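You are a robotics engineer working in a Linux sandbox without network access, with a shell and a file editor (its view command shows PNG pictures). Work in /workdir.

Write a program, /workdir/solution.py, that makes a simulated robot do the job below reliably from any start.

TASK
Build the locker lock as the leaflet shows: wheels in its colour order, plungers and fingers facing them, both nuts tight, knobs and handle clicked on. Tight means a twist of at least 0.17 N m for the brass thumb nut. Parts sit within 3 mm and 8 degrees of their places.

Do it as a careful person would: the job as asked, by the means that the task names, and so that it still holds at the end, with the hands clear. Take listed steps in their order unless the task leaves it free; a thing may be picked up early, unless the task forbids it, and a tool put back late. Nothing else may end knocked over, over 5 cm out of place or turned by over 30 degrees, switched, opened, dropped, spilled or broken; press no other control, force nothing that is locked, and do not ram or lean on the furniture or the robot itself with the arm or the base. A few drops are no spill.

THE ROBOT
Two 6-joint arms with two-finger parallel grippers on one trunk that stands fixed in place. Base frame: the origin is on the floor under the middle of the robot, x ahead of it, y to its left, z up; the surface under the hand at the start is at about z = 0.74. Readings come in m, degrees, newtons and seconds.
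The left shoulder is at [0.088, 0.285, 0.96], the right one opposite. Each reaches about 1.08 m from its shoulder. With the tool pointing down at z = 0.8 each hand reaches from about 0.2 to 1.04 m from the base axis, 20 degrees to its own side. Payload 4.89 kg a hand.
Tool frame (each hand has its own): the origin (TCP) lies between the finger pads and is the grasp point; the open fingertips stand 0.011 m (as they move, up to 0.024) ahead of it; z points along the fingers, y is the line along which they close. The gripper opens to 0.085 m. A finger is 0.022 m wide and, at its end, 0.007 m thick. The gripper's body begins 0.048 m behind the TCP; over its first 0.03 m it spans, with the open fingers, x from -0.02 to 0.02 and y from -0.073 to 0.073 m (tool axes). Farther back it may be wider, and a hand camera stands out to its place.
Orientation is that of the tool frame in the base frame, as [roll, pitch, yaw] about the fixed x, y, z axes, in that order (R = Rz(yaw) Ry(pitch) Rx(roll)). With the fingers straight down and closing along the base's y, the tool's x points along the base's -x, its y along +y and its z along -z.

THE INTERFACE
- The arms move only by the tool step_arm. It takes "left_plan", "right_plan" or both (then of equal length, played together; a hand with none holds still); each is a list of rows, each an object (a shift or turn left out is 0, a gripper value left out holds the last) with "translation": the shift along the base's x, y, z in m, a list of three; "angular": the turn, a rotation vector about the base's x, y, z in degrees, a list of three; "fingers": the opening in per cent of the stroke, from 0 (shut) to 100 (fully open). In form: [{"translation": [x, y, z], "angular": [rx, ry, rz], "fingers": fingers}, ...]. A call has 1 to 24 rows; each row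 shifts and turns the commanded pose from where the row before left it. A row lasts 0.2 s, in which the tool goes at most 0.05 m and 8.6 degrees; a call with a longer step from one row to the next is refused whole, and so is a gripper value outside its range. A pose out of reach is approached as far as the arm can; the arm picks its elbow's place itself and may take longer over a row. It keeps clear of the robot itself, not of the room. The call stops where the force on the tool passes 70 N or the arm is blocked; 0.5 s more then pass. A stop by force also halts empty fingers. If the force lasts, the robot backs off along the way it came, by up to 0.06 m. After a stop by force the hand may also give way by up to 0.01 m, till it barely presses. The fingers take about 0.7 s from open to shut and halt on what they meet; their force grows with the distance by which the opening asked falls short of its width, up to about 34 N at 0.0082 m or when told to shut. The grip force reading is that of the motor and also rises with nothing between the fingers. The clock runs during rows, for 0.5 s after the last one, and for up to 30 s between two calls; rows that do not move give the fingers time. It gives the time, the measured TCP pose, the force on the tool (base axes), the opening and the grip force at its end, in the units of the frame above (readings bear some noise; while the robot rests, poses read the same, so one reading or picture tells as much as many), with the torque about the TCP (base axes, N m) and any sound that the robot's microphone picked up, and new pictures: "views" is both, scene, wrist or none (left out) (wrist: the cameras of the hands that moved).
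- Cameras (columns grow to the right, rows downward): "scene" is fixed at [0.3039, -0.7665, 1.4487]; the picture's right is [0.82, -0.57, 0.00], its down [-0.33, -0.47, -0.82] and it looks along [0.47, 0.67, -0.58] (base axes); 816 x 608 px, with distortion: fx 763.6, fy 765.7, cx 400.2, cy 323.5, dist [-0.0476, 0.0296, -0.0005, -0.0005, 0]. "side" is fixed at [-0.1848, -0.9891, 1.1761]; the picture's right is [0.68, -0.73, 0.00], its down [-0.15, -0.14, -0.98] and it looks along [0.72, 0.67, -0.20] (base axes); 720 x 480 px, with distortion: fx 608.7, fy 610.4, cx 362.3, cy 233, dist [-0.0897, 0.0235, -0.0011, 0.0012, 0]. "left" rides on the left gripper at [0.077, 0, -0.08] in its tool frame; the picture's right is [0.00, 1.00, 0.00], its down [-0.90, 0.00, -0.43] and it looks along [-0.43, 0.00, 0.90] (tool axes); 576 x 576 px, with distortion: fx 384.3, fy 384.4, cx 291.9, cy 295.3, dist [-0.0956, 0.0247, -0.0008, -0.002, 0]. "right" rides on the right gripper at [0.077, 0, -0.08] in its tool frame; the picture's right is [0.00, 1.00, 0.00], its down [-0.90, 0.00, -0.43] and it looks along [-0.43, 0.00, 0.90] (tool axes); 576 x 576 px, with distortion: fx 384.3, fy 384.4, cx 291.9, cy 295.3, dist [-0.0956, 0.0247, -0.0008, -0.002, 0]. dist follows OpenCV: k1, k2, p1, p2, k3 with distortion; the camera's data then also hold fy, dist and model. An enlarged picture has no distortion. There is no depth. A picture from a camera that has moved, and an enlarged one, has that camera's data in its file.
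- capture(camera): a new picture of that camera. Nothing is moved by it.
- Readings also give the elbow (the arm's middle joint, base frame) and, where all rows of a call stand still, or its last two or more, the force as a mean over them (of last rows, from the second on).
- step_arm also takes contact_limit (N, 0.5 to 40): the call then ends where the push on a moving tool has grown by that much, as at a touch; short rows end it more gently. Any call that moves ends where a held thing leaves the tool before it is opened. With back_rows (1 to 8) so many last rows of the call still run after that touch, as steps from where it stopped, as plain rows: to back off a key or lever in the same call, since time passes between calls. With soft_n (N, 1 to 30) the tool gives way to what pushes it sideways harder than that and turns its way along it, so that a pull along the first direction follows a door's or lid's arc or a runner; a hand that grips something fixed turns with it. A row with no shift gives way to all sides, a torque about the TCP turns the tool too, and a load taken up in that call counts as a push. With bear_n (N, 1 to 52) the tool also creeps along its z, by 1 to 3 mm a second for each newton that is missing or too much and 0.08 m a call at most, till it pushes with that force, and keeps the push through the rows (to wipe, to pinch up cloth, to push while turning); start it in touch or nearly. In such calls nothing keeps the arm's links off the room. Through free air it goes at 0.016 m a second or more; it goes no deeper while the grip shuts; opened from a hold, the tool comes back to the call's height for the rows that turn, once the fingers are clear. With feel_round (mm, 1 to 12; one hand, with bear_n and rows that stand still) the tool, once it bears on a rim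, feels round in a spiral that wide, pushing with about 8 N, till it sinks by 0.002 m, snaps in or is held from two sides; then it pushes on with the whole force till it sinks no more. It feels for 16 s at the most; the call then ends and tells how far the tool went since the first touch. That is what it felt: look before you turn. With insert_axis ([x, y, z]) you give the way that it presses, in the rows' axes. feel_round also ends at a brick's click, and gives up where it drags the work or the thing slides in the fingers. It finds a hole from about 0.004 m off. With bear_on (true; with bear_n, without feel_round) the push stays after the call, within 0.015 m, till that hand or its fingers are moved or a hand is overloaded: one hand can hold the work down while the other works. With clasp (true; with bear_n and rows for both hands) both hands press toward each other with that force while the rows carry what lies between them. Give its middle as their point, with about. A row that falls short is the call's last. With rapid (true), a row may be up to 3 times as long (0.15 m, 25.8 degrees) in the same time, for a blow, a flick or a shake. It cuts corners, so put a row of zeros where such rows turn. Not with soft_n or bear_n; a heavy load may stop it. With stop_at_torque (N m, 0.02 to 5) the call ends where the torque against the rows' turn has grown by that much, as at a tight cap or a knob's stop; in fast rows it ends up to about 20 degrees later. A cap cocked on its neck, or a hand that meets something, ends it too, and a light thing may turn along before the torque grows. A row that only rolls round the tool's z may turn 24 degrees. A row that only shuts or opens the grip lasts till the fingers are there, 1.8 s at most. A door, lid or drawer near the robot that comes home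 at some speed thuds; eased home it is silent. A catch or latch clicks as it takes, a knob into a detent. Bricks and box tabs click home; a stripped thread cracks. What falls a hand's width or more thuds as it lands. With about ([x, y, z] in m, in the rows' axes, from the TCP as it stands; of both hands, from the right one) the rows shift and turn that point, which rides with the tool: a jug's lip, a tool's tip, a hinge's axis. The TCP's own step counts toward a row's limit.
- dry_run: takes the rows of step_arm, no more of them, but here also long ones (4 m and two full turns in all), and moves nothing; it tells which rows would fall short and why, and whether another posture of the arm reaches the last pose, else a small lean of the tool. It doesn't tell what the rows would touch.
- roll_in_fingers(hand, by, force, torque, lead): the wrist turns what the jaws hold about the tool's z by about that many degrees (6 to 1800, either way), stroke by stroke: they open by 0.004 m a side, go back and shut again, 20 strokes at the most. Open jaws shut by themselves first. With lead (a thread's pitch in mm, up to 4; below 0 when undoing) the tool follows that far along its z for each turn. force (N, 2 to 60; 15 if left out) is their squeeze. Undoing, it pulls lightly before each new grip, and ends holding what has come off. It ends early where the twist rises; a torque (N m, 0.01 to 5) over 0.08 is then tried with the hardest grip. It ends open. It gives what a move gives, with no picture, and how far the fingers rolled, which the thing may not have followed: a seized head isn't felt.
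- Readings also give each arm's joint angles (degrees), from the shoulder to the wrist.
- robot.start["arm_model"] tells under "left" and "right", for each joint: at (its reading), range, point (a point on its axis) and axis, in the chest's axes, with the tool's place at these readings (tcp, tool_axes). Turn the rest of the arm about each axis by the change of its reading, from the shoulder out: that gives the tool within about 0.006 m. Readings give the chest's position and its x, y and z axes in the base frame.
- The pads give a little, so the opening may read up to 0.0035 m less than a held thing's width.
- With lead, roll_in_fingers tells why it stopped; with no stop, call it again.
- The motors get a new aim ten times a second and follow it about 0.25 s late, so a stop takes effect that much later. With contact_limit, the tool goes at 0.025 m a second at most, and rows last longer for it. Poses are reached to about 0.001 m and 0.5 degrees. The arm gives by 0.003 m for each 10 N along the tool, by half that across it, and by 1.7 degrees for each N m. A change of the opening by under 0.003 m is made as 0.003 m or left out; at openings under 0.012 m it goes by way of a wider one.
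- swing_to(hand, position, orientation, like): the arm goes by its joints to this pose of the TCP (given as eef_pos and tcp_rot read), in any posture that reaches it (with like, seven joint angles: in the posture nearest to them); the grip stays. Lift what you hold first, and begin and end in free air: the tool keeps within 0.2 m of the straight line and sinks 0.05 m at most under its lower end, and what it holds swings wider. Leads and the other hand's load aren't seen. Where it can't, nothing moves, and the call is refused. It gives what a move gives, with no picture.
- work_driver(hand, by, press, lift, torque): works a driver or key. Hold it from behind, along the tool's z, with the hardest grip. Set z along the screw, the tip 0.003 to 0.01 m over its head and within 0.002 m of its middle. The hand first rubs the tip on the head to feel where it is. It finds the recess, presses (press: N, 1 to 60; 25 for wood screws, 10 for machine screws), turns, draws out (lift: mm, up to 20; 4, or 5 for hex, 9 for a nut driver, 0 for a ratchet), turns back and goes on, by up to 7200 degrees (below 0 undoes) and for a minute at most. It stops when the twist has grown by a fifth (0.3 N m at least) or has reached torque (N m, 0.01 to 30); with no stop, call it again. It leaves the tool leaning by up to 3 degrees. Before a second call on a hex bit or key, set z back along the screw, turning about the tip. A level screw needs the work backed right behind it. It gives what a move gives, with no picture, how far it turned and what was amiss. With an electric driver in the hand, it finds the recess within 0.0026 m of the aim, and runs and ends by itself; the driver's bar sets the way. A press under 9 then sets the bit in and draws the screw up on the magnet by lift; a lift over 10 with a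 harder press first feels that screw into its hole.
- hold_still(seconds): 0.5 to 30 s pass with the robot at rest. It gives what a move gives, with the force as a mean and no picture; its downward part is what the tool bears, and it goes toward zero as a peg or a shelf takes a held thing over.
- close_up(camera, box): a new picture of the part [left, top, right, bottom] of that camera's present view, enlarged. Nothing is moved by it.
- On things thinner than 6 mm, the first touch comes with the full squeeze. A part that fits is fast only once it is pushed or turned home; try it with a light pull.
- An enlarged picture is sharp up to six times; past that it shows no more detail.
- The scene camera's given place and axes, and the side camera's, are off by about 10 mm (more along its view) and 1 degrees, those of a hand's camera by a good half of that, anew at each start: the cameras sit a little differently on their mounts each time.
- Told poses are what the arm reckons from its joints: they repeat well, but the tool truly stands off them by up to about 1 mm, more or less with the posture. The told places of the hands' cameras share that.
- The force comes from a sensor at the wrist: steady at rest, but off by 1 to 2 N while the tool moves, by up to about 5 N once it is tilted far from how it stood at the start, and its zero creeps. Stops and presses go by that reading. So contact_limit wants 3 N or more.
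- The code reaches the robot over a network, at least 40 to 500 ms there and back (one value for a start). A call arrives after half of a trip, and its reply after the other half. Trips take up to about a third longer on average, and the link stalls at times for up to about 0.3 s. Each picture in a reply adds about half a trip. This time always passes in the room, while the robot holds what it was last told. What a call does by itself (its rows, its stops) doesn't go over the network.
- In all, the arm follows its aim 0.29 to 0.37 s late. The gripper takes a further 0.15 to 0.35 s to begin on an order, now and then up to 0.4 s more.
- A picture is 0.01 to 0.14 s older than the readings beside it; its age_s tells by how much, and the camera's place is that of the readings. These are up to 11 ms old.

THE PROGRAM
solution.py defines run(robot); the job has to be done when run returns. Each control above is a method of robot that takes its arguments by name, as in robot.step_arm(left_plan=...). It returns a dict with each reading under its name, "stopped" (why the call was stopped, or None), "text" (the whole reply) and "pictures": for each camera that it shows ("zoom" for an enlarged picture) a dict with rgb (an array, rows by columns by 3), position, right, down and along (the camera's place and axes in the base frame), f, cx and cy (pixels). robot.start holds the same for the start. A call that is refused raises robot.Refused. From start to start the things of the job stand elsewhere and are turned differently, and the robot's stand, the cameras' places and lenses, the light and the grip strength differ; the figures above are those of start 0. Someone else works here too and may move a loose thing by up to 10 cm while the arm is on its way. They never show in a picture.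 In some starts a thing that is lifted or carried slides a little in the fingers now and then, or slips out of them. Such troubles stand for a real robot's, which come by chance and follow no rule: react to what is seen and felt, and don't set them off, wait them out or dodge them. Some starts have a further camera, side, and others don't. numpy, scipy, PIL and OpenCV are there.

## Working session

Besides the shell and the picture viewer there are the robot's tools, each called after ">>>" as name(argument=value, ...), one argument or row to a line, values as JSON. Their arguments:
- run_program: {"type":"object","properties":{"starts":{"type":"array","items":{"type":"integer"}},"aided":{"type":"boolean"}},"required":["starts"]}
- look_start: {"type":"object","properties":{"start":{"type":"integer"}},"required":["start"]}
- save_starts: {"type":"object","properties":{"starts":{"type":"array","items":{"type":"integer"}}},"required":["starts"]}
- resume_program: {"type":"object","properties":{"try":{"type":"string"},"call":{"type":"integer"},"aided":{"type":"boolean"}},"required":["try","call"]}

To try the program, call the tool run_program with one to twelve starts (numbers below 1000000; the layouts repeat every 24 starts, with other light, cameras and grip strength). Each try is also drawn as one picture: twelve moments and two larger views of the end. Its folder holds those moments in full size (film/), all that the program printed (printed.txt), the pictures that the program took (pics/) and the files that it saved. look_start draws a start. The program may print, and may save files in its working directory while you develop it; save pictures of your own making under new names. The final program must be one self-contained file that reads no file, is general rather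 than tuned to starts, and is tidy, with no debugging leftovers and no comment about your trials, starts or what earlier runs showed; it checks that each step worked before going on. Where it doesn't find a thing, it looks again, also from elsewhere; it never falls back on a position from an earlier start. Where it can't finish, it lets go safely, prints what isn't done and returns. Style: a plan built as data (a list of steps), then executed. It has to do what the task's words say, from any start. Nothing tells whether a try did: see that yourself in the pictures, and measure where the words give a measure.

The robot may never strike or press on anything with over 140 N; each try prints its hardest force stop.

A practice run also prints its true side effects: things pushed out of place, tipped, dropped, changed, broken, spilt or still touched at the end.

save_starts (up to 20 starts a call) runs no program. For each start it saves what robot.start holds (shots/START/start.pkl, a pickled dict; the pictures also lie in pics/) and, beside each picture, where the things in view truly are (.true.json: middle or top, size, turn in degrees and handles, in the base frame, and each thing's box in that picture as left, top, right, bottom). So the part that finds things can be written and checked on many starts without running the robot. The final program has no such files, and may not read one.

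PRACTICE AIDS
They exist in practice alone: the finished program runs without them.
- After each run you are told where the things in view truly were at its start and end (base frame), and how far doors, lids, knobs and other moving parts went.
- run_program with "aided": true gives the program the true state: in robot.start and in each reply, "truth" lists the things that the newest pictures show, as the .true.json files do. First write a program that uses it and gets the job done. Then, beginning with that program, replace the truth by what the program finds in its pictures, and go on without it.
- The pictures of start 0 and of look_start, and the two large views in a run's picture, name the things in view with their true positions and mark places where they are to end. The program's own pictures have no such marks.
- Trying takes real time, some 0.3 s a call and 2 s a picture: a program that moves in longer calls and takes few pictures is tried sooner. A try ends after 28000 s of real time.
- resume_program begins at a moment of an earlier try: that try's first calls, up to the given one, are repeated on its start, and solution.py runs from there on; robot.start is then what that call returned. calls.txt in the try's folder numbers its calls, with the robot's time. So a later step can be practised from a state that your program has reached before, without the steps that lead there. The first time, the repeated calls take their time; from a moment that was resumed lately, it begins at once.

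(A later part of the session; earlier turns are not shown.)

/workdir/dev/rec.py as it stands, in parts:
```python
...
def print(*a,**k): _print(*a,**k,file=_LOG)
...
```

```bash
cd /workdir; cat src/f_bench.py src/d_find.py
```

```text
# ---------------------------------------------------------------- what stands on the table

class Setback(Exception):
    """Something did not go as meant; worth another look and another try."""


class Stuck(Exception):
    """The job cannot go on."""


@dataclass(eq=False)
class Part:
    kind: Kind
    at: np.ndarray
    fitted: bool = False

    @property
    def middle(self):
        return apply(self.at, self.kind.shape.middle)

    def distance(self, point):
        return self.kind.shape.distance(apply(inverse(self.at), point))


class Bench:
    """The table and everything on it, as last seen."""

    def __init__(self):
        self.base = self.table = None
        self.fixtures = {}
        self.parts = []
        self.wanted = []  # the kind of each part that the lock needs
        self.last_seen = {}  # for a kind, where one went missing

    def things(self, but=None):
        return [*self.fixtures.items(), *((p.kind.shape, p.at) for p in self.parts if p is not but)]

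    def loose(self, kind):
        return [p for p in self.parts if p.kind is kind and not p.fitted]

    def missing(self):
        return {kind for kind in self.wanted if sum(p.kind is kind for p in self.parts) < self.wanted.count(kind)}

    def add(self, kind, at):
        self.parts.append(Part(kind, at))
        if kind.shape is COVER:
            self.fixtures.setdefault(STICKS, at)

    def lose(self, part):
        self.parts.remove(part)
        part.fitted, self.last_seen[part.kind] = False, part.middle

    def covers(self, spot):
        """Whether a known part accounts for what is seen at a spot."""
        return any(p.distance(spot) < 9 for p in self.parts)

    def over_base(self, spot):
        return (np.abs(apply(inverse(self.base), spot)) < BASE.high)[:2].all()


class Relief:
    """The height of whatever stands on each square millimetre of the table, grown sideways by a margin."""

    CORNER, SIZE = np.array([200, -900]), np.array([1200, 1800])

    def __init__(self, things, margin, ground=TABLE_Z):
        self.heights = np.full(self.SIZE[::-1], ground, np.float32)
        hulls = [apply(at, s.hull()) for shape, at in things for s in shape.solids]
        for hull in sorted(hulls, key=lambda h: h[:, 2].max()):
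            outline = cv2.convexHull(np.rint(hull[:, :2] - self.CORNER).astype(np.int32))
            cv2.fillConvexPoly(self.heights, outline, max(hull[:, 2].max(), ground))
        self.heights = cv2.dilate(self.heights, disc(margin))

    def under(self, points):
        cells = np.clip(np.rint(points[..., :2] - self.CORNER).astype(int), 0, self.SIZE - 1)
        return self.heights[cells[..., 1], cells[..., 0]]

    def room(self, at, points):
        """How far points that ride on a pose could sink before they touch."""
        points = apply(at, points)
        return (points[:, 2] - self.under(points)).min()


@functools.lru_cache
def hand_points(*openings):
    return np.vstack([CAMERA_AND_WRIST.skin(10), *(hand_shape(round(opening)).skin(4) for opening in openings)])


# ---------------------------------------------------------------- telling the parts from the table and from each other

def tones(rgb):
    """Red against green, green against blue, and brightness, all as logarithms."""
    r, g, b = np.moveaxis(np.log(np.asarray(rgb, np.float32) + 6), -1, 0)
    return np.stack([r - g, g - b, g], -1)


def oddness(difference):
    """How far a difference of tones goes beyond what grain and shade do to the wood; over 1 is a thing."""
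    return np.linalg.norm(difference / (0.09, 0.12, 0.8), axis=-1)


def may_show(kind, tone):
    """Whether a part may have this tone, as it is or paled by a sheen."""
    return np.linalg.norm((tone - np.outer((1, 0.8, 0.6), kind.tone)) * (1, 1, 0.35), axis=1).min() < 0.32


def patches(view, free):
    """(pixels, tone) of each patch, within the mask, that does not look like the table round it."""
    if free.sum() < 500:
        return []
    seen = tones(cv2.GaussianBlur(view.rgb, (0, 0), 1.0))
    seen[~free] = np.median(seen[free], axis=0)
    ground = ndimage.median_filter(cv2.resize(seen, (48, 48), interpolation=cv2.INTER_AREA), (11, 11, 1))
    seen -= cv2.resize(ground, free.shape[::-1])
    odd = ndimage.binary_opening(ndimage.binary_closing((oddness(seen) > 1) & free, iterations=2), iterations=2)
    labels, count = ndimage.label(odd)
    core = ndimage.binary_erosion(odd, iterations=2)
    return [(np.argwhere(labels == n)[:, ::-1], np.median(seen[core & (labels == n)], axis=0)) for n in range(1, count + 1)]


def turned_to_mark(view, kind, at):
    """The pose of a round part, turned to where both sides of its mark are seen; None if they are not."""
    mark, angles = kind.mark, np.arange(360)
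    out, across = (heading(angles + a)[:, None, None] for a in (0, 90))
    points = np.linspace(*mark.radii, 8)[:, None] * out + mark.height * UP
    points = points + np.array([-mark.half_width, mark.half_width])[:, None, None] * across
    uv, normals = view.trace(apply(at, points), out @ at[:3, :3].T)
    hidden = kind.shape.hides(points.reshape(-1, 3) + 0.6 * UP, apply(inverse(at), view.camera[:3, 3]), 0.4)
    blur = max(1, round(0.25 * view.scale(at[:3, 3])))
    edge = view.contrast(uv, normals, blur) - view.contrast(uv, normals[..., ::-1] * (1, -1), blur)
    edge = np.maximum(edge, 0) * (view.open_at(uv) & ~hidden.reshape(edge.shape))
    clear = (edge / (edge + EDGE)).mean(2).min(1)
    return at @ flat(0, 0, 0, clear.argmax() - mark.bearing) if clear.max() > 0.3 else None


def right_way_up(views, kind, at):
    """The pose of a part, turned over if its countersink shows on the other face."""
    def ring_seen(there):
        ring, total = circle(0, 0, 0, kind.countersink, 0.5), 0.0
        for view in views:
            eye = apply(inverse(there), view.camera[:3, 3])
            uv, normals = view.trace(apply(there, ring[:, :3]), ring[:, 3:] @ there[:3, :3].T)
            facing = max(0.0, -eye[2] / np.linalg.norm(eye) - 0.2)
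            total += facing * ((view.clarity(uv, normals, view.scale(there[:3, 3])) - 0.45) * view.open_at(uv)).mean()
        print("     ring", round(total, 3), round(lean_of(there)))  #D
        return total

    return kind.turned_over(at) if kind.countersink and ring_seen(kind.turned_over(at)) > ring_seen(at) + 0.01 else at


def true_to_fingers(views, at):
    """The fence's pose, turned end for end or over so that its small fingers lie where the pictures have its colour."""
    axis = pose(FENCE.middle * UP)
    twins = [at @ axis @ pose(rotation=turn(rotvec)) @ inverse(axis) for rotvec in 180 * np.eye(4, 3, -1)]
    merits = np.array([25.0, 0, 0, 0])  # in pixels; in doubt the pose stays
    for view in views:
        masks = np.array([view.shadow([(FENCE, twin)], 0) > view.shadow([(view.hand, view.tool)], 2) for twin in twins])
        if masks.all(0).any():
            hues = tones(view.rgb)[..., :2]
            alike = np.linalg.norm(hues - np.median(hues[masks.all(0)], axis=0), axis=-1) < 0.45
            merits += (masks * (alike - 0.4)).sum((1, 2))
    print("     fingers", merits - merits.max())  #D
    return twins[merits.argmax()]


def likely_poses(view, kind, spot, span):
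    """(support, pose) for the best ways in which a part may stand within span of a spot, the best first."""
    shape = kind.shape
    cell = float(np.clip(shape.radius / 45, 0.5, 3.0))
    yaws = np.linspace(0, kind.period, int(kind.period * shape.radius / cell / 120) + 1, endpoint=False)
    ranked = [at for _, at in search(view, shape, [flat(*spot, yaw) @ pose(-shape.middle * (1, 1, 0)) for yaw in yaws], span, cell)]
    starts = ranked[:1] + [at for at in ranked if kind.period > 180 and abs(wrap(yaw_of(at) - yaw_of(ranked[0]))) > 150][:1]
    reaches = (2 * cell, cell, 0.6, 0.35, 0.2, 0.2)
    fits = [refine([view], shape, at, (3, 3, 0, 0, 0, 5 if kind.period else 0), reaches) for at in starts]
    return sorted([(view.support(shape, at), at) for at in fits], key=lambda item: -item[0])


def recognise(view, kinds, spot, area):
    """(kind, pose) of the part that stands near the spot; None unless its kind and its turn are both plain."""
    found = []
    for kind in kinds:
        if area > 8 * kind.shape.radius or kind.shape.radius < 50:
            level = TABLE_Z - STICKS.low[2] * (kind.shape is COVER)
            found += [(*item, kind) for item in likely_poses(view, kind, (*spot[:2], level), 6 + kind.shape.radius / 2)]
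    found.sort(key=lambda item: -item[0])
    if not found or found[0][0] < 0.58 or (len(found) > 1 and found[0][0] - found[1][0] < 0.03):
        return None
    _, at, kind = found[0]
    at = turned_to_mark(view, kind, at) if kind.mark else at
    return None if at is None else (kind, at)


def resting_turns(kind):
    """The different ways in which a part may lie on a level."""
    turns = []
    for rest in sorted(kind.shape.rests()[0], key=lean_of):
        if all(gap_between(kind, rest, other, spun=True) > 3 for other in turns) and not (kind.reversible and lean_of(rest) > 95):
            turns.append(rest)
    return [rest[:3, :3] for rest in turns]


def leaning_turns(kind):
    """A spread of the ways in which a part may lean on something."""
    if not kind.period:
        leans = [(roll, 0) for roll in range(15, 91 if kind.reversible else 181, 15)]
    elif kind.shape.radius < 50:
        leans = [(roll, tilt) for tilt in np.arange(-90, 91, 22.5)
                 for roll in np.arange(0, 360, 22.5 if abs(tilt) < 40 else 45 if abs(tilt) < 90 else 360)]
    else:
        leans = itertools.product((0, 30, -30) if kind.shape is COVER else every(45), range(-20, 21, 10))
    return [turn((0, tilt, 0)) @ turn((roll, 0, 0)) for roll, tilt in leans]


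def gap_between(kind, a, b, spun=False):
    """How far, at the most, a part moves from one pose to the other; with spun, only up or down.

    The spin of a round part about its own axis does not count.
    """
    ends = corners(kind.shape.low, kind.shape.high) * (1 if kind.period else UP)
    return np.linalg.norm((apply(a, ends) - apply(b, ends)) * (UP if spun else 1), axis=1).max()


def guesses(views, shape, rotations, middle, span, cell):
    """The poses near a point, one for each rotation, that match all the views together; the best first."""
    poses, rises = [pose(middle, r) @ pose(-shape.middle) for r in rotations], np.arange(-30, 41, 2 + 2 * cell)
    ranked = []
    for at, *maps in zip(poses, *(matches(view, shape, poses, span, cell) for view in views)):
        peaks = []
        for rise in rises:
            total = 0
            for view, match in zip(views, maps):
                eye = view.camera[:3, 3] - middle
                k = 1 - rise / eye[2]
                total += cv2.warpAffine(match, np.c_[k * np.eye(2), (1 - k) * (eye[:2] / cell + len(match) // 2)], match.shape)
            match, shift = peak(total, cell)
            peaks.append((match, shift + rise * UP))
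        match, shift = max(peaks, key=lambda item: item[0])
        ranked.append((match, shifted(at, shift)))
    return [at for _, at in sorted(ranked, key=lambda item: -item[0])]


def locate(views, kind, middle, span, known):
    """(evidence, pose) for the likeliest way in which a part lies within span of a point, among known things."""
    shape, found = kind.shape, [(0.0, pose(middle))]
    cell = float(np.clip(shape.radius / 16, 0.9, 3))
    spins = [turn(yaw * UP) for yaw in every(np.degrees(3.5 * cell / shape.radius))]
    body = (shape.solids[0].low + shape.solids[0].high) / 2
    for view in views:
        view.account_for(known, max(1.3, 0.5 * cell) * view.scale(middle))

    def try_out(at, leeway):
        at = guesses(views, shape, [at[:3, :3]], apply(at, shape.middle), 20, cell)[0]
        at = refine(views, shape, at, (9, 9, 9, leeway, leeway, 15), (2 * cell, *COARSE), known, 1.5)
        skin = apply(at, shape.skin(3))
        gap = min(skin[:, 2].min() - TABLE_Z, *(other.distance(apply(inverse(there), skin)).min() for other, there in known))
        doubt = 0.04 * bool(leeway) + 0.06 * np.clip(abs(gap) - 3, 0, 3) + kind.upright_bias * (lean_of(at) > 45)
        found.append((np.mean([view.evidence(shape, at, known) for view in views]) - doubt, at))
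        print("     try", round(found[-1][0], 2), apply(at, shape.middle), round(lean_of(at)), round(yaw_of(at)), round(gap))  #D
        found.sort(key=lambda item: -item[0])

    def try_best(turns, count, leeway):
        tried = []
        for at in guesses(views, shape, [spin @ t for t in turns for spin in spins], middle, span, cell):
            if len(tried) < count and all(gap_between(kind, at, other) > 4 * cell for other in tried):
                tried.append(at)
                try_out(at, leeway)

    def try_twins(leeway):
        best = found[0][1]
        for rotvec in [(0, 0, 0), (180, 0, 0)] + [(0, 180, 0), (0, 0, 180), (90, 0, 0), (-90, 0, 0)] * bool(kind.period):
            try_out(best @ pose(body, turn(rotvec)) @ pose(-body), leeway)

    for rest in resting_turns(kind):
        try_best([rest], 3, 0)
    try_twins(15)
    if found[0][0] < 0.75:
        try_best(leaning_turns(kind), 12, 15)
        try_twins(15)
    return found[0][0], settled(views, kind, found[0][1])


def settled(views, kind, at):
    """Rids a found pose of a lean too slight to be real, sets it on the table if it is close, and turns it to its mark."""
    at = kind.turned_over(at) if kind.reversible and lean_of(at) > 90 else right_way_up(views, kind, at)
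    if kind.shape is FENCE:
        at = true_to_fingers(views, at)
    if lean_of(at) * kind.shape.radius < 130:
        at = flat(*apply(at, kind.shape.middle), yaw_of(at)) @ pose(-kind.shape.middle)
    over = apply(at, np.vstack([kind.shape.hull(), (0, 0, 0)]))[:, 2].min() - TABLE_Z
    at = raised(at, -over * (over < 3))
    marked = (turned_to_mark(view, kind, at) for view in views if kind.mark)
    return next((turned for turned in marked if turned is not None), at)
```

```bash
cd /workdir; cat dev/lg.sh dev/sm.sh dev/build.sh dev/drops_mix.py; cat src/b_parts.py | sed -n 75,169p
```

```text
#!/bin/bash
# lg.sh run [full] : condensed log
f=/workdir/runs/${1/\//_start}/log.txt
if [ -n "$2" ]; then grep -v "close_up\|   view" $f | sed -E 's/(\.[0-9]{2})[0-9]+/\1/g; s/ +/ /g; s/^(#[0-9]+) [0-9.+]+ /\1 /; s/step_arm //; s/_plan//; s/the force on the tool changed by as much as was asked.*as the tool got/touch/' | tr -d "',"
else grep -v "^#\|   view" $f | sed -E 's/(\.[0-9]{2})[0-9]+/\1/g; s/ +/ /g'; fi
#!/bin/bash
# one line per drop: what followed
dev/lg.sh $1 | grep "^ review cam\|^DROP\|^MOVE\|^SETBACK\|examine\|^ left\|dragged\|Stopped\|SKIPPED" | awk '
/^DROP end/ {printf "ENDLIE "; next}
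/^DROP/ {printf "\n%s: ", $0; on=1; next}
/^SETBACK/ {if(!on){printf "\nREAL: "; on=1}; sub(/SETBACK (the )?/,""); gsub(/did not get where it was sent/,"stop"); gsub(/slipped out of the fingers/,"slip"); printf "{%s} ", $0; next}
!on {next}
/examine/ {s=$0; sub(/^[^]]*\] [0-9]+ /,"",s); gsub(/[][]/," ",s); split(s,a," "); printf "ex%.2f(%d,%d,%d L%d) ", a[1],a[2],a[3],a[4],a[5]; next}
/^MOVE/ {printf "M:%s%s ", $2, ($NF=="rough")?"R":""; next}
/^ left/ {printf "OK"; on=0; next}
/review cam/ {printf "REV "; next}
/dragged/ {printf "drag "; next}
{printf "%s ", substr($0,1,50)}' | cut -c1-${2:-520}; echo
#!/bin/bash
# build.sh [extra.py ...] : dev build with recorder ; build.sh final : plain
cd /workdir
if [ "$1" = final ]; then cat src/[a-z]_*.py | grep -v '#D$' > solution.py; else cat src/[a-z]_*.py dev/state.py "$@" dev/rec.py > solution.py; fi
python3 -m py_compile solution.py && wc -l solution.py

# ---- dev: opens the fingers on purpose near the end of a carry, to practise the recovery
import random as _rnd
MOST_TRIES=13
_DROP={'armed':False}
_fit=Job.fit
def _drop_fit(self,step):
    if step.tries==1:
        _DROP['armed']=_rnd.random()<DROP_P.get(step.name.split()[-1],0.0)
        _DROP['lie']=step.name=='nut' and not _DROP['armed'] and False
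        if _DROP['lie']: print('DROP lie about the nut')
    try:
        if step.tries==MOST_TRIES: raise Stuck('tries')
        _fit(self,step)
    except Stuck as why:
        print('SKIPPED',step.name,why); _print('SKIPPED',step.name,why)
        self.plan[:]=[s for s in self.plan if s is not step]; self.bench.wanted.remove(KINDS[step.name])
        raise
Job.fit=_drop_fit
_travel=Lookout.travel
def _drop_travel(self,arm,goal,opening=None,load=None):
    if load and _DROP['armed'] and self.bench.over_base(goal[:3,3]):
        _DROP['armed']=False
        play=arm.play
        def p(rows,**o):
            moving=[i for i,r in enumerate(rows) if np.linalg.norm(r.get('translation',(0,0,0))[:2])>0.005]
            k=_rnd.choice(moving[-3:] if load.kind.name=='cover' else moving) if moving else 0
            rows=list(rows); rows[k]=dict(rows[k],fingers=min(100,100*(arm.opening+14)/85))
            print('DROP',load.kind.name,k,len(rows))
            return play(rows,**o)
        arm.play=p
        try: _travel(self,arm,goal,opening,load)
        finally: del arm.play
    else: _travel(self,arm,goal,opening,load)
Lookout.travel=_drop_travel
DROP_P={'cover':0.75,'fence':0.3}
_rwu=right_way_up
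def right_way_up(views,kind,at):
    at=_rwu(views,kind,at)
    return kind.turned_over(at) if kind.countersink and _DROP.get('lie') else at
_hrun=Handling.run
def _lie_run(self):
    if _DROP.get('lie'):
        if self.grasp.rough: _DROP['lie']=2
        elif _DROP['lie']==2: _DROP['lie']=False; print('DROP end of lie')
    _hrun(self)
Handling.run=_lie_run
CLOCK_CAP=2100

_insp=Handling.inspect
def _false_inspect(self):
    if _rnd.random()<0.05:
        print('DROP false alarm',self.kind.name); raise Setback('false alarm')
    _insp(self)
Handling.inspect=_false_inspect


@dataclass(eq=False)
class Kind:
    """What is known of one sort of part."""
    name: str
    shape: Shape
    tone: tuple  # its colour less the table's, see tones()
    holds: list
    period: float = 0.0  # the turn after which its outline repeats; 0 if it is round
    mark: Mark = None
    reversible: bool = False  # whether its shape is the same either way up
    countersink: float = 0.0  # the radius of the ring by which alone its underside can be told
    upright_bias: float = 0.0  # how much better the pictures must fit before it is taken to have toppled

    @property
    def spins_freely(self):
        return not self.period and not self.mark

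    def turned_over(self, at):
        return at @ pose(self.shape.high[2] * UP, turn((180, 0, 0)))


def wheel(colour, tone, notch):
    return Kind(f"{colour} wheel", WHEEL, tone, [Hold(13, 10, every(45, 22.5))], mark=Mark(notch, (15, 18.4), 2.5, 4.2))


KINDS = {kind.name: kind for kind in [
    Kind("spacer", sleeve(20), (0.46, 0.37, -0.35), [Hold(18, 7.5)], reversible=True),
    Kind("collar", sleeve(9), (-0.14, -0.24, 0.35), [Hold(18, 1.3)], reversible=True),
    wheel("red", (0.88, -0.26, -1.0), 54),
    wheel("yellow", (0.09, 0.67, 0.0), 270),
    wheel("blue", (-0.6, -0.75, -0.5), 126),
    Kind("click spring", SPRING, (-0.61, 0.06, -0.3), period=360,
         holds=[Hold(16, 7.5, either_way(90)), Hold(20, 4, either_way(53, 127), cost=6)]),
    Kind("cam", CAM, (-0.09, -0.16, -0.1), [Hold(13, 15, every(45, 22.5))], period=360),
    Kind("fence", FENCE, (0.15, 0.85, -0.25), period=360,
         holds=[Hold(16, 7.3, (0, 180), either_way(16, 20, 25, 31, 37)),
                Hold(16, 1.5, (0, 180), either_way(16, 22, 31, 42), either_way(0, 10, 15, 20), cost=0.5),
                Hold(16, 1.5, (0, 180), either_way(21, 27, 35), skews=either_way(15, 25, 35, 45), cost=1)]),
    Kind("cover", COVER, (-0.9, -0.25, 0.0), period=360, reversible=True, upright_bias=0.2,
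         holds=[Hold(56, low, (0, 180), either_way(5, 15, 25), either_way(cant), either_way(skew), False, cost + skew / 2)
                for low, cant, cost in ((-3, 0, 0), (-6, 3, 0), (-9, 6, 0), (-12, 9, 0), (-12.5, 11, 1), (1.2, 0, 5))
                for skew in (0, 5, 11)]),
    Kind("nut", NUT, (0.14, 0.75, -0.1), [Hold(23.8, 2)], countersink=4.4),
    Kind("handle", HANDLE, (-0.09, -0.16, 0.0), period=180,
         holds=[Hold(12, 17, either_way(90)), Hold(23, 2, either_way(68, 112), cost=6)]),
    Kind("knob", KNOB, (-0.1, -0.22, -1.0), [Hold(25, 4.5, every(36))], mark=Mark(90, (4, 10), 1.1, 20)),
]}

# The leaflet is drawn in the plane of its card: x to the right, y up the page.
LEAFLET = Shape([Block((-210, 210), (0, 299), (-0.2, 0))],
                lines=[((x, 9.5, 0), (x, 270.5, 0)) for x in (-201, -67, 67, 201)]
                + [((-201, y, 0), (201, y, 0)) for y in (9.5, 96.5, 183.5, 270.5)])
LEAFLET_STANCE = pose((0, 0, 4.5), turn((60, 0, 0)))
LEAFLET_STAND = Shape([Block((-212, 212), (y - 2, 190), (0, 6 + 1.73 * (y + 5))) for y in range(0, 150, 5)])
DRAWN_WHEELS = [(101.5, 236.5, 0), (122, 234, 0), (142.5, 231.5, 0)]  # in the third panel, over their pins
DRAWN_TONES = {"red": (0.97, 0.02), "yellow": (0.27, 0.86), "blue": (-0.36, -0.39)}


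# ---------------------------------------------------------------- the hand's shape, in the tool's frame

STROKE = 85.0
CAMERA_AND_WRIST = Shape([Block((40, 112), (-25, 25), (-125, -64)), Lathe([(62, -240), (62, -100), (45, -72)])])


def fingertip(opening):
    """How far the fingertips stand ahead of the TCP; they swing on links as the hand opens."""
    return np.sqrt(57.5 ** 2 - (opening / 2 - 5.5) ** 2) - 33.0


@functools.lru_cache
def hand_shape(opening):
    y, z = opening / 2, fingertip(opening)
    solids = [Block((-20, 20), (-73, 73), (-110, z - 60))]
    for k in (-1, 1):
        solids += [Block((-11, 11), (k * y, k * (y + 7.5)), (z - 38, z)),
                   Block((-8, 8), (k * (y + 7), k * (y + 16)), (z - 38, z - 9)),
                   Block((-19, 19), (k * y, k * (y + 38)), (z - 60, z - 38))]
    return Shape(solids)


def pad_lines():
    """The edges of the open finger pads that the hand's camera sees."""
    lines = []
    for k in (-1, 1):
        face, rubber, back = k * 42.55, k * 44.0, k * 49.3
        lines += [((11, rubber, -26.5), (11, rubber, 8)), ((11, back, -26.5), (11, back, 8)),
                  ((11, rubber, -26.5), (11, back, -26.5)), ((-11, face, -26.5), (-11, face, 8)),
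                  ((-8, face, 11), (8, face, 11))]
    return Shape([], lines=lines)


PADS = pad_lines()
HAND_CORNERS = np.vstack([CAMERA_AND_WRIST.hull(), hand_shape(STROKE).hull()])
```

```bash
cd /workdir; grep -n "DROP cover" runs/025_start85/log.txt | head; L=$(grep -n "DROP cover" runs/025_start85/log.txt | head -1 | cut -d: -f1); sed -n "$((L-8)),$((L+60))p" runs/025_start85/log.txt | grep -v "     try" | cut -c1-190
```

```text
742:DROP cover 19 23
   view 156 by confirm
  confirm cover 0.9942944382865974 [-0.32 -0.52  0.    0.    0.   -0.05] False
#383 1627+2.6 step_arm {'right_plan': 17, 'contact_limit': 6} t=729.0 [974.9, -227.5, 771.9] [176.1, -42.0, 93.3] F[-1.0, -0.9, 1.3] M[0.04, -0.06, -0.05] w66.5/0.1 
#384 1630+1.9 step_arm {'right_plan': 1} t=731.0 [974.7, -226.8, 771.9] [176.1, -42.0, 93.3] F[-2.2, -1.1, 1.7] M[0.09, -0.12, -0.01] w55.9/22.7 
#385 1632+1.6 close_up {'camera': 'right', 'box': [0, 0, 576, 576]} t=None 
   view 157 by take
  taken 55.9 1.0 [ 0.04  0.34  0.    0.    0.   -0.04] False
#386 1633+1.8 step_arm {'right_plan': 3, 'contact_limit': 15} t=732.5 [975.2, -227.3, 786.6] [176.1, -41.9, 93.3] F[-1.2, -0.8, -2.0] M[-0.01, -0.07, -0.11] w55.9/22.3 
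DROP cover 19 23
#387 1637+11.3 step_arm {'right_plan': 23} t=738.6 [848.7, -48.0, 830.0] [176.2, -42.0, 92.6] F[-0.9, -0.1, 1.1] M[-0.02, -0.04, -0.05] w69.5/0.2 
#388 1648+1.7 step_arm {'right_plan': 5} t=740.3 [846.5, -73.8, 859.7] [176.2, -42.0, 92.6] F[-1.0, -0.4, 0.9] M[0.02, -0.06, -0.08] w69.5/0.2 
SETBACK the cover slipped out of the fingers
#389 1650+4.6 step_arm {'right_plan': 18} t=744.7 [854.2, -69.8, 957.3] [180.0, 0.0, -180.0] F[-0.1, 0.7, 0.1] M[-0.05, 0.01, 0.0] w85.1/0.0 
#390 1654+2.3 close_up {'camera': 'right', 'box': [0, 0, 576, 576]} t=None 
   view 158 by true_arm
  base [-0.09  0.02] 0.7909585205047407
#391 1660+5.3 close_up {'camera': 'right', 'box': [443, 173, 561, 291]} t=None 
   view 159 by review
#392 1665+1.9 close_up {'camera': 'right', 'box': [434, 217, 530, 313]} t=None 
   view 160 by review
#393 1667+2.2 close_up {'camera': 'right', 'box': [150, 191, 294, 335]} t=None 
   view 161 by review
#394 1669+1.9 close_up {'camera': 'right', 'box': [278, 184, 374, 280]} t=None 
   view 162 by review
#395 1671+2.0 close_up {'camera': 'right', 'box': [265, 34, 561, 330]} t=None 
   view 163 by review
#396 1673+1.5 close_up {'camera': 'right', 'box': [355, 217, 451, 313]} t=None 
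   view 164 by review
#397 1675+2.3 close_up {'camera': 'right', 'box': [364, 179, 470, 285]} t=None 
   view 165 by review
#398 1677+2.0 close_up {'camera': 'right', 'box': [273, 217, 369, 313]} t=None 
   view 166 by review
#399 1679+5.1 step_arm {'right_plan': 17} t=752.6 [369.4, -308.6, 1000.2] [179.9, 0.2, -179.9] F[0.1, 1.1, -0.1] M[-0.1, 0.04, 0.01] w85.1/0.1 
#400 1685+4.5 step_arm {'left_plan': 18} t=757.1 [858.4, 47.0, 956.7] [179.8, -0.1, 179.9] F[0.0, 0.2, 0.0] M[-0.03, -0.01, 0.0] w84.7/0.0 
#401 1689+2.7 close_up {'camera': 'left', 'box': [0, 0, 576, 576]} t=None 
   view 167 by true_arm
  base [-0.31  0.13] 0.7968102601281115
#402 1695+4.6 close_up {'camera': 'left', 'box': [291, 182, 387, 278]} t=None 
   view 168 by review
#403 1699+3.5 close_up {'camera': 'left', 'box': [284, 215, 380, 311]} t=None 
   view 169 by review
#404 1703+1.5 close_up {'camera': 'left', 'box': [0, 192, 140, 332]} t=None 
   view 170 by review
#405 1705+2.4 close_up {'camera': 'left', 'box': [92, 176, 202, 286]} t=None 
   view 171 by review
#406 1707+1.8 close_up {'camera': 'left', 'box': [87, 26, 395, 334]} t=None 
   view 172 by review
#407 1709+1.9 close_up {'camera': 'left', 'box': [197, 216, 293, 312]} t=None 
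   view 173 by review
#408 1711+2.8 close_up {'camera': 'left', 'box': [189, 182, 285, 278]} t=None 
   view 174 by review
#409 1714+2.4 close_up {'camera': 'left', 'box': [115, 216, 211, 312]} t=None 
   view 175 by review
  review red wheel [  0.11   0.17   0.9    0.     0.   121.  ] [121.] [0.34, 0.3]
  review click spring [-0.11  0.4  -0.13 -0.    0.   -1.12] [] [0.77, 0.83]
  review cam [-0.11 -0.25 -0.23  0.    0.    0.03] [] [0.48, 0.45]
  review blue wheel [ -0.08  -0.04  -0.19   0.     0.   -84.  ] [-84.] [0.34, 0.37]
  review fence [ 0.19  0.62 -0.27  0.    0.    0.33] [] [0.89, 0.95]
  review click spring [-0.77 -0.06 -0.27  0.   -0.   -0.66] [] [0.66, 0.68]
  review yellow wheel [-0.12  0.09 -0.26  0.   -0.    1.  ] [1. 1.] [0.35, 0.33]
  review click spring [-0.99  0.6  -0.42  0.    0.   -0.06] [] [0.63, 0.5]
#410 1718+3.6 step_arm {'left_plan': 6} t=764.2 [858.4, 47.0, 956.8] [179.8, -0.1, 179.9] F[0.0, 0.3, -0.1] M[-0.04, -0.02, 0.0] w84.7/0.1 
#411 1721+1.9 close_up {'camera': 'left', 'box': [0, 0, 576, 576]} t=None 
   view 176 by true_arm
  base [-0.03 -0.04] 0.7247156302020626
#412 1726+4.5 close_up {'camera': 'left', 'box': [291, 182, 387, 278]} t=None 
   view 177 by review
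#413 1730+4.5 step_arm {'left_plan': 18} t=771.2 [369.5, 309.8, 999.7] [179.8, -0.1, 179.9] F[0.4, 0.6, -0.1] M[-0.06, 0.03, -0.02] w84.7/0.1 
#414 1735+4.9 step_arm {'right_plan': 17} t=775.4 [854.8, -69.8, 957.7] [179.9, 0.1, -179.9] F[0.3, 0.3, -0.1] M[0.0, 0.05, 0.0] w85.1/0.1 
```

```bash
cd /workdir; ls runs/025_start85 | head -40; ls -la solution.py src/; grep -n "def review" -A16 solution.py | sed -n 18,45p; dev/lg.sh 025/85 | grep -v "try \|ring\|patch" | sed -n '/DROP cover/,$p' | head -50 | cut -c1-160
```

```text
calls.txt
film
film.png
log.txt
pics
printed.txt
s0.pkl
s1.pkl
s10.pkl
s10x.pkl
s11.pkl
s12.pkl
s12x.pkl
s13.pkl
s14.pkl
s2.pkl
s3.pkl
s4.pkl
s5.pkl
s5x.pkl
s6.pkl
s7.pkl
s8.pkl
s9.pkl
s9x.pkl
solution.py
v
-rw-r--r-- 1 agent agent 112234 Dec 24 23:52 solution.py

src/:
total 128
drwxr-xr-x  2 agent agent  4096 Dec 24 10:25 .
drwxr-xr-x 10 agent agent  4096 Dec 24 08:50 ..
-rw-r--r--  1 agent agent  8844 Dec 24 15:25 a_geom.py
-rw-r--r--  1 agent agent  8110 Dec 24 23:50 b_parts.py
-rw-r--r--  1 agent agent 12887 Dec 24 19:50 c_vision.py
-rw-r--r--  1 agent agent 10944 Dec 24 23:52 d_find.py
-rw-r--r--  1 agent agent  7999 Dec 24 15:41 e_arm.py
-rw-r--r--  1 agent agent  3044 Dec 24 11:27 f_bench.py
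-rw-r--r--  1 agent agent 15244 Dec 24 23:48 g_plan.py
-rw-r--r--  1 agent agent 18220 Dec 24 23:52 h_survey.py
-rw-r--r--  1 agent agent 14713 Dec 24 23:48 i_work.py
-rw-r--r--  1 agent agent  6885 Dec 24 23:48 j_steps.py
--
2080:    def review(self, step):
2081-        """Takes loose parts off the base, one at each try; then looks the step's parts over, unless they are covered."""
2082-        bench, later = self.bench, self.plan[self.plan.index(step) + 1:]
2083-        for other in later:
2084-            if isinstance(other, Fit) and not other.done:
2085-                self.find(other)
2086-        strays = [part for part in bench.parts if not part.fitted and bench.over_base(part.middle)]
2087-        if strays and (move := next_move(bench, self.arms, strays[0], None, step.setbacks)):
2088-            Handling(self.lookout, move).run()
2089-            return
2090-        parts = [part for part in bench.parts if part.fitted and part.kind.shape in step.shapes]
2091-        if not strays and not any(other.done for other in later):
2092-            self.lookout.review(parts)
2093-        for other in self.plan:
2094-            if isinstance(other, Fit) and not other.done:
2095-                other.part = None
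2096-        step.done = all(part.fitted for part in parts) or step.tries > 4
DROP cover 19 23
SETBACK the cover slipped out of the fingers
 base [-0.09 0.02] 0.79
 base [-0.31 0.13] 0.79
 review red wheel [ 0.11 0.17 0.9 0. 0. 121. ] [121.] [0.34, 0.3]
 review cam [-0.11 -0.25 -0.23 0. 0. 0.03] [] [0.48, 0.45]
 review blue wheel [ -0.08 -0.04 -0.19 0. 0. -84. ] [-84.] [0.34, 0.37]
 review fence [ 0.19 0.62 -0.27 0. 0. 0.33] [] [0.89, 0.95]
 review yellow wheel [-0.12 0.09 -0.26 0. -0. 1. ] [1. 1.] [0.35, 0.33]
 base [-0.03 -0.04] 0.72
 base [-0.02 0.12] 0.73
 review red wheel [ 0.22 0.2 0.62 0. 0. 121. ] [121.] [0.3, 0.33]
 examine red wheel [850.1 78.41 776. ] 58 0.31 [889.32 101.19 778.42] 103.98 92.28
 examine red wheel [850.15 168.41 776. ] 58 0.20 [806.47 140.43 758.54] 92.18 79.50
 examine red wheel [850.05 -11.59 776. ] 58 0.32 [894.46 38.5 771.67] 115.46 -46.84
 examine red wheel [ 850. -101.59 776. ] 58 0.31 [ 896.26 -111.95 767.61] 78.38 96.93
 examine red wheel [ 849.94 -191.59 776. ] 58 0.24 [ 900.28 -111.33 764.92] 96.92 -97.49
 examine red wheel [851.87 179.39 750. ] 41 0.10 [867.51 136.22 763.4 ] 66.27 34.10
 examine red wheel [970.27 -74.8 750. ] 41 0.28 [ 960.36 -121.02 752.38] 115.46 174.88
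 examine red wheel [985.67 -76.13 750. ] 41 0.27 [ 960.34 -130.8 752.38] 115.46 173.30
 examine red wheel [850.1 78.41 776. ] 58 0.39 [815.47 49.7 784.9 ] 84.35 26.52
 examine red wheel [850.15 168.41 776. ] 58 0.27 [892.72 133.45 772.6 ] 115.46 -66.55
 examine red wheel [850.05 -11.59 776. ] 58 0.31 [894.29 55.32 769.92] 115.81 -72.95
 examine red wheel [ 850. -101.59 776. ] 58 0.52 [ 899.19 -126.54 769.41] 119.14 -21.11
 examine red wheel [ 899.19 -126.54 769.41] 18 0.27 [ 895.86 -117.93 785.63] 19.63 -110.65
 examine red wheel [777.05 28.05 750. ] 41 0.18 [798.01 21.25 757.93] 115.46 -5.94
 examine red wheel [877. 173.83 750. ] 41 0.26 [913.07 113.97 757.15] 98.40 -87.56
 examine red wheel [776.71 6.36 750. ] 41 0.15 [792.99 -8.6 778.81] 98.08 80.14
 examine red wheel [ 774.97 -127.28 750. ] 41 0.16 [ 760.52 -159.05 770.89] 115.46 -177.90
 examine red wheel [ 879.79 -219.93 750. ] 41 0.21 [ 848.13 -214.91 758.89] 108.41 76.81
 examine red wheel [1001. -316.87 750. ] 41 0.15 [ 973.47 -262.87 760.42] 84.03 -170.52
 examine red wheel [ 849.94 -191.59 776. ] 58 0.30 [ 899.95 -156.74 766.08] 115.46 37.74
 examine red wheel [863.95 168.58 750. ] 41 0.20 [887.34 124.66 780.01] 115.46 -3.40
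 examine red wheel [944.46 -73.86 750. ] 41 0.28 [ 974.6 -114.66 760.49] 83.64 77.04
 examine red wheel [970.61 -74. 750. ] 41 0.25 [ 975.61 -125.93 760.29] 84.59 125.00
 examine red wheel [850.1 78.41 776. ] 58 0.31 [890.74 100.61 772.8 ] 100.04 70.44
 examine red wheel [850.15 168.41 776. ] 58 0.31 [844.77 174. 765.68] 106.33 -89.81
 examine red wheel [850.05 -11.59 776. ] 58 0.45 [850.06 -46.06 798.99] 94.93 144.01
 examine red wheel [850.06 -46.06 798.99] 18 0.28 [847.99 -48.05 800.37] 95.93 2.22
 examine red wheel [ 850. -101.59 776. ] 58 0.30 [ 895.63 -112.1 767.22] 80.11 70.08
 examine red wheel [776.07 78.83 750. ] 41 0.26 [787.4 78.39 771.9 ] 114.50 -45.39
 examine red wheel [986.52 -78.92 750. ] 41 0.14 [ 953.36 -128.33 757.72] 96.12 19.14
 examine red wheel [ 872.53 -230.45 750. ] 41 0.06 [ 889.36 -254.39 752.38] 115.46 -48.34
 examine red wheel [1003.48 -310.61 750. ] 41 0.10 [ 995.28 -272.05 757.54] 96.80 10.19
 examine red wheel [898.22 558.24 750. ] 41 0.08 [900.57 570.07 755.35] 138.78 -9.18
 examine red wheel [672.52 557.49 750. ] 41 0.26 [626.54 557.31 752.38] 115.46 -5.22
 examine red wheel [652.46 559.54 750. ] 41 0.05 [656.97 597.7 763.92] 43.77 -124.03
 examine red wheel [ 849.94 -191.59 776. ] 58 0.35 [ 900.38 -111.54 765.46] 102.32 -103.30
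SKIPPED red wheel a red wheel is nowhere to be found
```

```bash
cd /workdir; diff runs/025_start85/solution.py solution.py && echo same; cat dev/state.py; cat dev/rec.py; grep -n "MOVE\|DROP\|SKIP\|SETBACK" runs/025_start85/log.txt | tail -30 | cut -c1-120
```

```text
same

def save_state(name,look):
    names={id(v):k for k,v in globals().items() if isinstance(v,Shape)}
    b=look.bench
    _pk.dump(dict(call=look.arms[0].robot.n,base=b.base,table=b.table,fix={names[id(k)]:v for k,v in b.fixtures.items()},parts=[(p.kind.name,p.at,p.fitted) for p in b.parts],
       arms=[{k:getattr(a,k) for k in('offset','mount','told_mount','doubt','wall','shoulder','lens','lag')} for a in look.arms],colours=look.colours),open(name+'.pkl','wb'))

def load_state(robot,path):
    d=_pk.load(open(path,'rb'))
    arms=[]
    for name,a in zip(('left','right'),d['arms']):
        arm=Arm.__new__(Arm); arm.robot,arm.name,arm.side,arm.reply=robot,name,1 if name=='left' else -1,None
        arm.lag=np.zeros(6); arm.__dict__.update(a); arm.rest=pose((370, 310 * arm.side, 1000), DOWN); arms.append(arm)
    r=robot.hold_still(seconds=0.5)
    for a in arms: a.reply=r
    robot.n=d['call']+1
    b=Bench(); b.base,b.table=d['base'],d['table']; b.fixtures={globals()[k]:v for k,v in d['fix'].items()}
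    b.parts=[Part(KINDS[n],at,f) for n,at,f in d['parts']]
    look=Lookout(b,arms); look.colours=d['colours']
    return look

# ---- dev recorder
import pickle as _pk, time as _tm, os as _os, sys as _sys
_N=[0]
_look=Arm.look
def _rec_look(self,points=None):
    v=_look(self,points)
    _os.makedirs('v',exist_ok=True); _N[0]+=1; v.number=_N[0]
    d={k:x for k,x in v.__dict__.items() if k not in('hand','rgb','accounted')}
    d['png']=cv2.imencode('.png',v.rgb,[cv2.IMWRITE_PNG_COMPRESSION,1])[1]; d['call']=self.robot.n; d['truth']=self.robot.truth; d['opening']=self.opening; d['arm']=self.name; d['by']=_sys._getframe(1).f_code.co_name
    _pk.dump(d,open('v/%03d.pkl'%_N[0],'wb'))
    _LOG.write('   view %d by %s\n'%(_N[0],d['by']))
    return v
Arm.look=_rec_look
_LOG=open('log.txt','w',buffering=1)
class _Rec:
    def __init__(s,r): s._r=r; s.start=r.start; s.Refused=r.Refused; s.n=0; s.truth=None; s.t0=_tm.time()
    def __getattr__(s,name):
        f=getattr(s._r,name)
        def g(**kw):
            t=_tm.time(); r=f(**kw); s.n+=1; s.truth=r.get('truth') or s.truth
            hs=[h for h in('left','right') if h+'_plan' in kw or kw.get('hand')==h]
            o={k:(len(v) if 'plan' in k else v) for k,v in kw.items()}
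            _LOG.write('#%d %.0f+%.1f %s %s t=%s'%(s.n,t-s.t0,_tm.time()-t,name,o,r.get('clock')))
            for h in hs: _LOG.write(' %s %s F%s M%s w%.1f/%s'%([round(x*1000,1) for x in r[h+'_eef_pos']],r[h+'_tcp_rot'],r[h+'_ft_force'],r[h+'_moment'],1000*r[h+'_grip_width'],r[h+'_finger_force']))
            extra=[l for l in r['text'].split('\n') if not l.startswith(('left_','right_','clock','chest','left joints','right joints')) and 'times; it has' not in l]
            _LOG.write(' %s\n'%(' | '.join(extra)))
            return r
        return g
_print=print
def print(*a,**k): _print(*a,**k,file=_LOG)
np.set_printoptions(precision=2,suppress=True,linewidth=200)
_run=run
def run(robot): _run(_Rec(robot))
CLOCK_CAP=globals().get('CLOCK_CAP',2300)
_fit0=Job.fit
def _capped(self,step):
    if max(a.reply['clock'] for a in self.arms)>CLOCK_CAP: raise Stuck('CAP of the practice time')
    _fit0(self,step)
Job.fit=_capped
190:MOVE spacer left seat 0.0 28.0 
219:MOVE spacer right seat 0.0 28.0 
248:MOVE collar left seat 0.0 28.0 
277:MOVE collar left seat 0.0 28.0 
305:MOVE collar left seat 6.0 28.0 
334:MOVE red wheel left seat 0.0 23.0 
365:MOVE yellow wheel left seat 6.0 23.0 
394:MOVE blue wheel right seat 0.0 23.0 
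424:MOVE click spring left seat 18.0 26.0 
455:MOVE click spring left None 18.0 30.0 
481:MOVE click spring left seat 6.0 26.0 
509:MOVE click spring left None 18.0 30.0 
514:SETBACK the click spring is not as it was last seen
515:MOVE click spring left None 18.00000000000003 30.0 
541:MOVE click spring right seat 0.0 26.0 
567:DROP false alarm click spring
569:SETBACK false alarm
584:MOVE cam right seat 8.537736562175269e-07 23.0 
613:MOVE fence left None 10.000000000000028 26.0 
642:MOVE fence right seat 0.0 26.0 
730:MOVE cover right seat 42.08713382612501 66.0 
742:DROP cover 19 23
745:SETBACK the cover slipped out of the fingers
2819:SKIPPED red wheel a red wheel is nowhere to be found
```

```bash
cd /workdir; python3 -c "
import pickle,numpy as np
np.set_printoptions(precision=1,suppress=True)
d=pickle.load(open('runs/025_start85/s14.pkl','rb'))
for n,at,f in d['parts']: print(n,at[:3,3],f)
"; grep -n "patch" runs/025_start85/log.txt | head -70 | cut -c1-120; sed -n 1,74p src/b_parts.py
```

```text
red wheel [850.1  78.4 771. ] True
collar [850.1  78.4 762. ] True
click spring [885.4  78.4 762. ] True
cam [ 850.  -111.6  762. ] True
blue wheel [850.  -45.6 771. ] True
cover [1060.4  -51.1  754. ] False
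spacer [850.1 128.4 762. ] True
nut [727.5  38.2 740. ] False
collar [850.1  16.4 762. ] True
fence [816.1  16.4 762. ] True
collar [850.  -45.6 762. ] True
click spring [885.4  16.4 762. ] True
cover [ 975.9 -195.7  754. ] False
handle [ 891.4 -254.5  740. ] False
knob [1094.8 -272.2  740. ] False
nut [ 598.7 -381.2  740. ] False
knob [ 562.5 -218.7  740. ] False
knob [ 596.7 -169.1  740. ] False
spacer [ 850.  -167.6  762. ] True
yellow wheel [850.1  16.4 771. ] True
click spring [885.3 -45.6 762. ] True
52:  patch [ 974.99 -184.17] 15567 False
53:  patch [1012.17  323.72] 2196 False
56:  patch [936.63 216.1 ] 1379 ('red wheel', array([939.68, 218.98]), 100)
59:  patch [872.83 220.56] 373 ('collar', array([874.32, 222.4 ]), 0)
62:  patch [976.29 156.54] 413 ('click spring', array([976.5 , 156.56]), -144)
63:  patch [1092.32 -271.93] 686 False
66:  patch [776.65  87.53] 131 None
67:  patch [ 903.03 -259.88] 253 False
73:  patch [631.52 -18.81] 1271 ('cam', array([608.16, -16.99]), -95)
76:  patch [707.04 155.23] 1308 ('blue wheel', array([709.54, 156.24]), 58)
79:  patch [977.53 -54.44] 1887 ('cover', array([1060.37,  -51.08]), 84)
82:  patch [ 742.42 -116.24] 625 ('spacer', array([ 741.78, -115.32]), 0)
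85:  patch [726.19  38.42] 575 ('nut', array([727.48,  38.16]), 0)
88:  patch [702.14  98.75] 316 ('collar', array([703.35,  98.79]), 0)
89:  patch [ 911.99 -259.08] 245 False
90:  patch [919.02 440.  ] 154 False
93:  patch [766.56 143.8 ] 111 None
94:  patch [735.87 401.28] 87 False
95:  patch [ 886.55 -256.52] 110 False
96:  patch [ 890.6  -237.28] 90 False
102:  patch [1015.35  371.8 ] 4619 ('fence', array([1018.13,  371.61]), -99)
105:  patch [732.92 424.1 ] 1248 None
108:  patch [947.13 453.31] 972 ('click spring', array([930.23, 446.25]), 84)
111:  patch [930.63 353.53] 346 ('collar', array([935.55, 354.07]), 0)
114:  patch [672.37 552.53] 180 None
120:  patch [964.13 459.63] 445 ('click spring', array([963.88, 459.56]), 101)
123:  patch [897.29 554.56] 92 None
130:  patch [ 975.85 -197.35] 19513 ('cover', array([ 975.87, -195.67]), -89)
133:  patch [ 895.12 -261.28] 890 ('handle', array([ 891.4 , -254.47]), 159)
134:  patch [ 770.88 -280.91] 350 False
137:  patch [1089.35 -271.21] 488 ('knob', array([1094.75, -272.15]), 81)
143:  patch [ 598.52 -378.85] 721 ('nut', array([ 598.66, -381.15]), 0)
146:  patch [ 561.95 -218.93] 619 ('knob', array([ 562.53, -218.72]), -22)
149:  patch [ 596.21 -169.27] 564 ('knob', array([ 596.7 , -169.09]), -172)
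152:  patch [ 763.96 -281.16] 596 ('spacer', array([ 765.71, -280.69]), 0)
155:  patch [ 753.54 -155.36] 332 None
168:  patch [734.12 422.41] 1174 None
171:  patch [676.33 549.13] 187 None
174:  patch [654.64 551.09] 94 None
177:  patch [702.4  552.45] 81 None
183:  patch [733.65 423.22] 1174 None
189:  patch [733.28 426.09] 1201 ('yellow wheel', array([735.4 , 425.02]), 130)
952:  patch [ 974.62 -312.2 ] 726 None
953:  patch [863.82 183.09] 566 False
956:  patch [984.55 -79.41] 557 None
959:  patch [ 775.57 -122.16] 83 None
965:  patch [988.05 -77.92] 402 None
968:  patch [ 971.93 -309.21] 156 None
969:  patch [1001.28 -315.07] 149 False
975:  patch [ 966.81 -316.32] 188 None
978:  patch [1002.59 -316.45] 102 None
981:  patch [ 940.26 -318.5 ] 77 None
987:  patch [ 964.64 -317.03] 209 None
988:  patch [994.95 -84.3 ] 201 False
991:  patch [1001.86 -317.68] 171 None
996:  patch [ 872.73 -230.37] 720 False
997:  patch [ 981.67 -309.56] 716 False
1000:  patch [985.14 -74.36] 501 None
1003:  patch [942.27 -71.41] 72 None
1007:  patch [997.02 -71.82] 131 False
1013:  patch [672.19 553.04] 173 None
1016:  patch [651.78 554.98] 76 None
1022:  patch [896.58 554.57] 84 None
1026:  patch [777.03  79.17] 75 False
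1033:  patch [ 853.89 -219.83] 810 None
1036:  patch [986.72 -76.73] 413 None
1040:  patch [ 971.9  -312.82] 726 False
1043:  patch [ 895.39 -214.48] 216 None
1049:  patch [ 854.12 -219.9 ] 823 None
1052:  patch [985.26 -77.07] 479 None


# ---------------------------------------------------------------- the lock and its parts
# Every shape stands on z = 0 and is drawn as it sits in the lock: x along the lock, y towards the sockets.

FLOOR = 22.0
STUDS_X = (-148.0, 148.0)
WHEELS_X = (-98.0, -36.0, 26.0)
CAM_X = 92.0
SOCKETS_Y = 35.0
FENCE_Y = -34.0


def lock_base():
    def pin(x, y, top):
        return Lathe([(2.95, FLOOR), (2.95, top - 4), (1.8, top)], x, y)

    rim = (FLOOR, 27.6)
    solids = [Block((-174, 174), (-66, 66), (0, 18)), Block((-165, 165), (-52, 52), (18, FLOOR)),
              Block((-165, 165), (-52, -49.4), rim), Block((-165, CAM_X - 9), (49.4, 52), rim),
              Block((CAM_X + 9, 165), (49.4, 52), rim), *[pin(x, 0, 52) for x in (*WHEELS_X, CAM_X)]]
    for k, stud in zip((-1, 1), STUDS_X):
        solids += [Block((162.5 * k, 165 * k), (-52, 52), rim), Lathe([(3, FLOOR), (3, 59), (2, 60)], stud),
                   pin(WHEELS_X[1] + 82 * k, FENCE_Y, 38)]
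        for x in WHEELS_X:
            solids += [Block((x + 8.7 * k, x + 11.2 * k), (SOCKETS_Y - 9.2, SOCKETS_Y + 9.2), (FLOOR, 27.7)),
                       Block((x - 8.7, x + 8.7), (SOCKETS_Y + 6.7 * k, SOCKETS_Y + 9.2 * k), (FLOOR, 27.7))]
    return Shape(solids, [(160 * i, 60 * j, 19.4, 3.9) for i in (-1, 1) for j in (-1, 1)])


def bores(radius, height, xs=(0,)):
    return [(x, 0, z, radius) for x in xs for z in (0, height)]


def sleeve(height):
    return Shape([Lathe([(9, 0.3), (9, height - 0.6), (8.4, height)])], bores(4.55, height))


TABLE = Shape([Block((-600, 600), (-350, 450), (-0.2, 0))])
BASE = lock_base()
WHEEL = Shape([Lathe([(19, 0), (19, 4.2)]), Lathe([(7, 4.2), (7, 29.2), (6.2, 30)])], bores(3.45, 30))
SPRING = Shape([Block((-7.95, 7.95), (-5.9, 5.9), (1.4, 18.1)), Rod([(2.6, 6), (1.5, 13.9), (0.7, 15.1)], 11.3)])
CAM = Shape([Lathe([(13, 0), (13, 7)]), Lathe([(6.8, 7), (6.8, 39)]), Block((-7.5, 7.5), (10, 61.3), (0, 4.2))], bores(3.35, 39))
FENCE = Shape([Block((-92, 92), (-8, 8), (0, 14)), *[Block((x - 2, x + 2), (8, 13.8), (9, 13.8)) for x in (-62, 0, 62)]],
              bores(3.5, 14, (-82, 82)))
COVER = Shape([Block((-163, 163), (-28, 28), (0, 6))], bores(3.45, 6, STUDS_X) + bores(7.5, 6, (*WHEELS_X, CAM_X)))
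STICKS = Shape([Block((-105, 105), (-3, 3), (-14, -11)),  # what the loose cover lies on
                *[Block((105 * k, 121 * k), (-37, 37), (-14, 0)) for k in (-1, 1)]])
NUT = Shape([Lathe([(11.9, 0), (11.9, 11), (11.3, 11.6)])], [(0, 0, 0, 4.4), (0, 0, 11.6, 3.35)])
KNOB = Shape([Lathe([(12.8, 0), (12.8, 12), (12.25, 17), (10.5, 20)])], [(0, 0, 0, 7.5)])
HANDLE = Shape([Lathe([(11.5, 0), (11.5, 12.5), (10, 15.2)]), Block((-5.7, 5.7), (-24.3, 24.3), (15.6, 28))],
               [(0, 0, 0, 7.5)])


@dataclass(frozen=True)
class Hold:
    """Where the fingers take a part."""
    width: float
    low: float  # the fingertips' least height over the part's foot
    bearings: tuple = every(15)  # along which the pads may lie; hubs and knobs are taken by their flats
    along: tuple = (0,)  # places on the part's x
    cants: tuple = (0,)  # how far the pads may stand out of plumb
    skews: tuple = (0,)  # how far they may stand askew
    squares_up: bool = True  # whether the squeeze tilts the part true to canted pads
    cost: float = 0.0


@dataclass(frozen=True)
class Mark:
    """The notch or line that shows how a round part is turned."""
    bearing: float
    radii: tuple
    half_width: float
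    height: float
```

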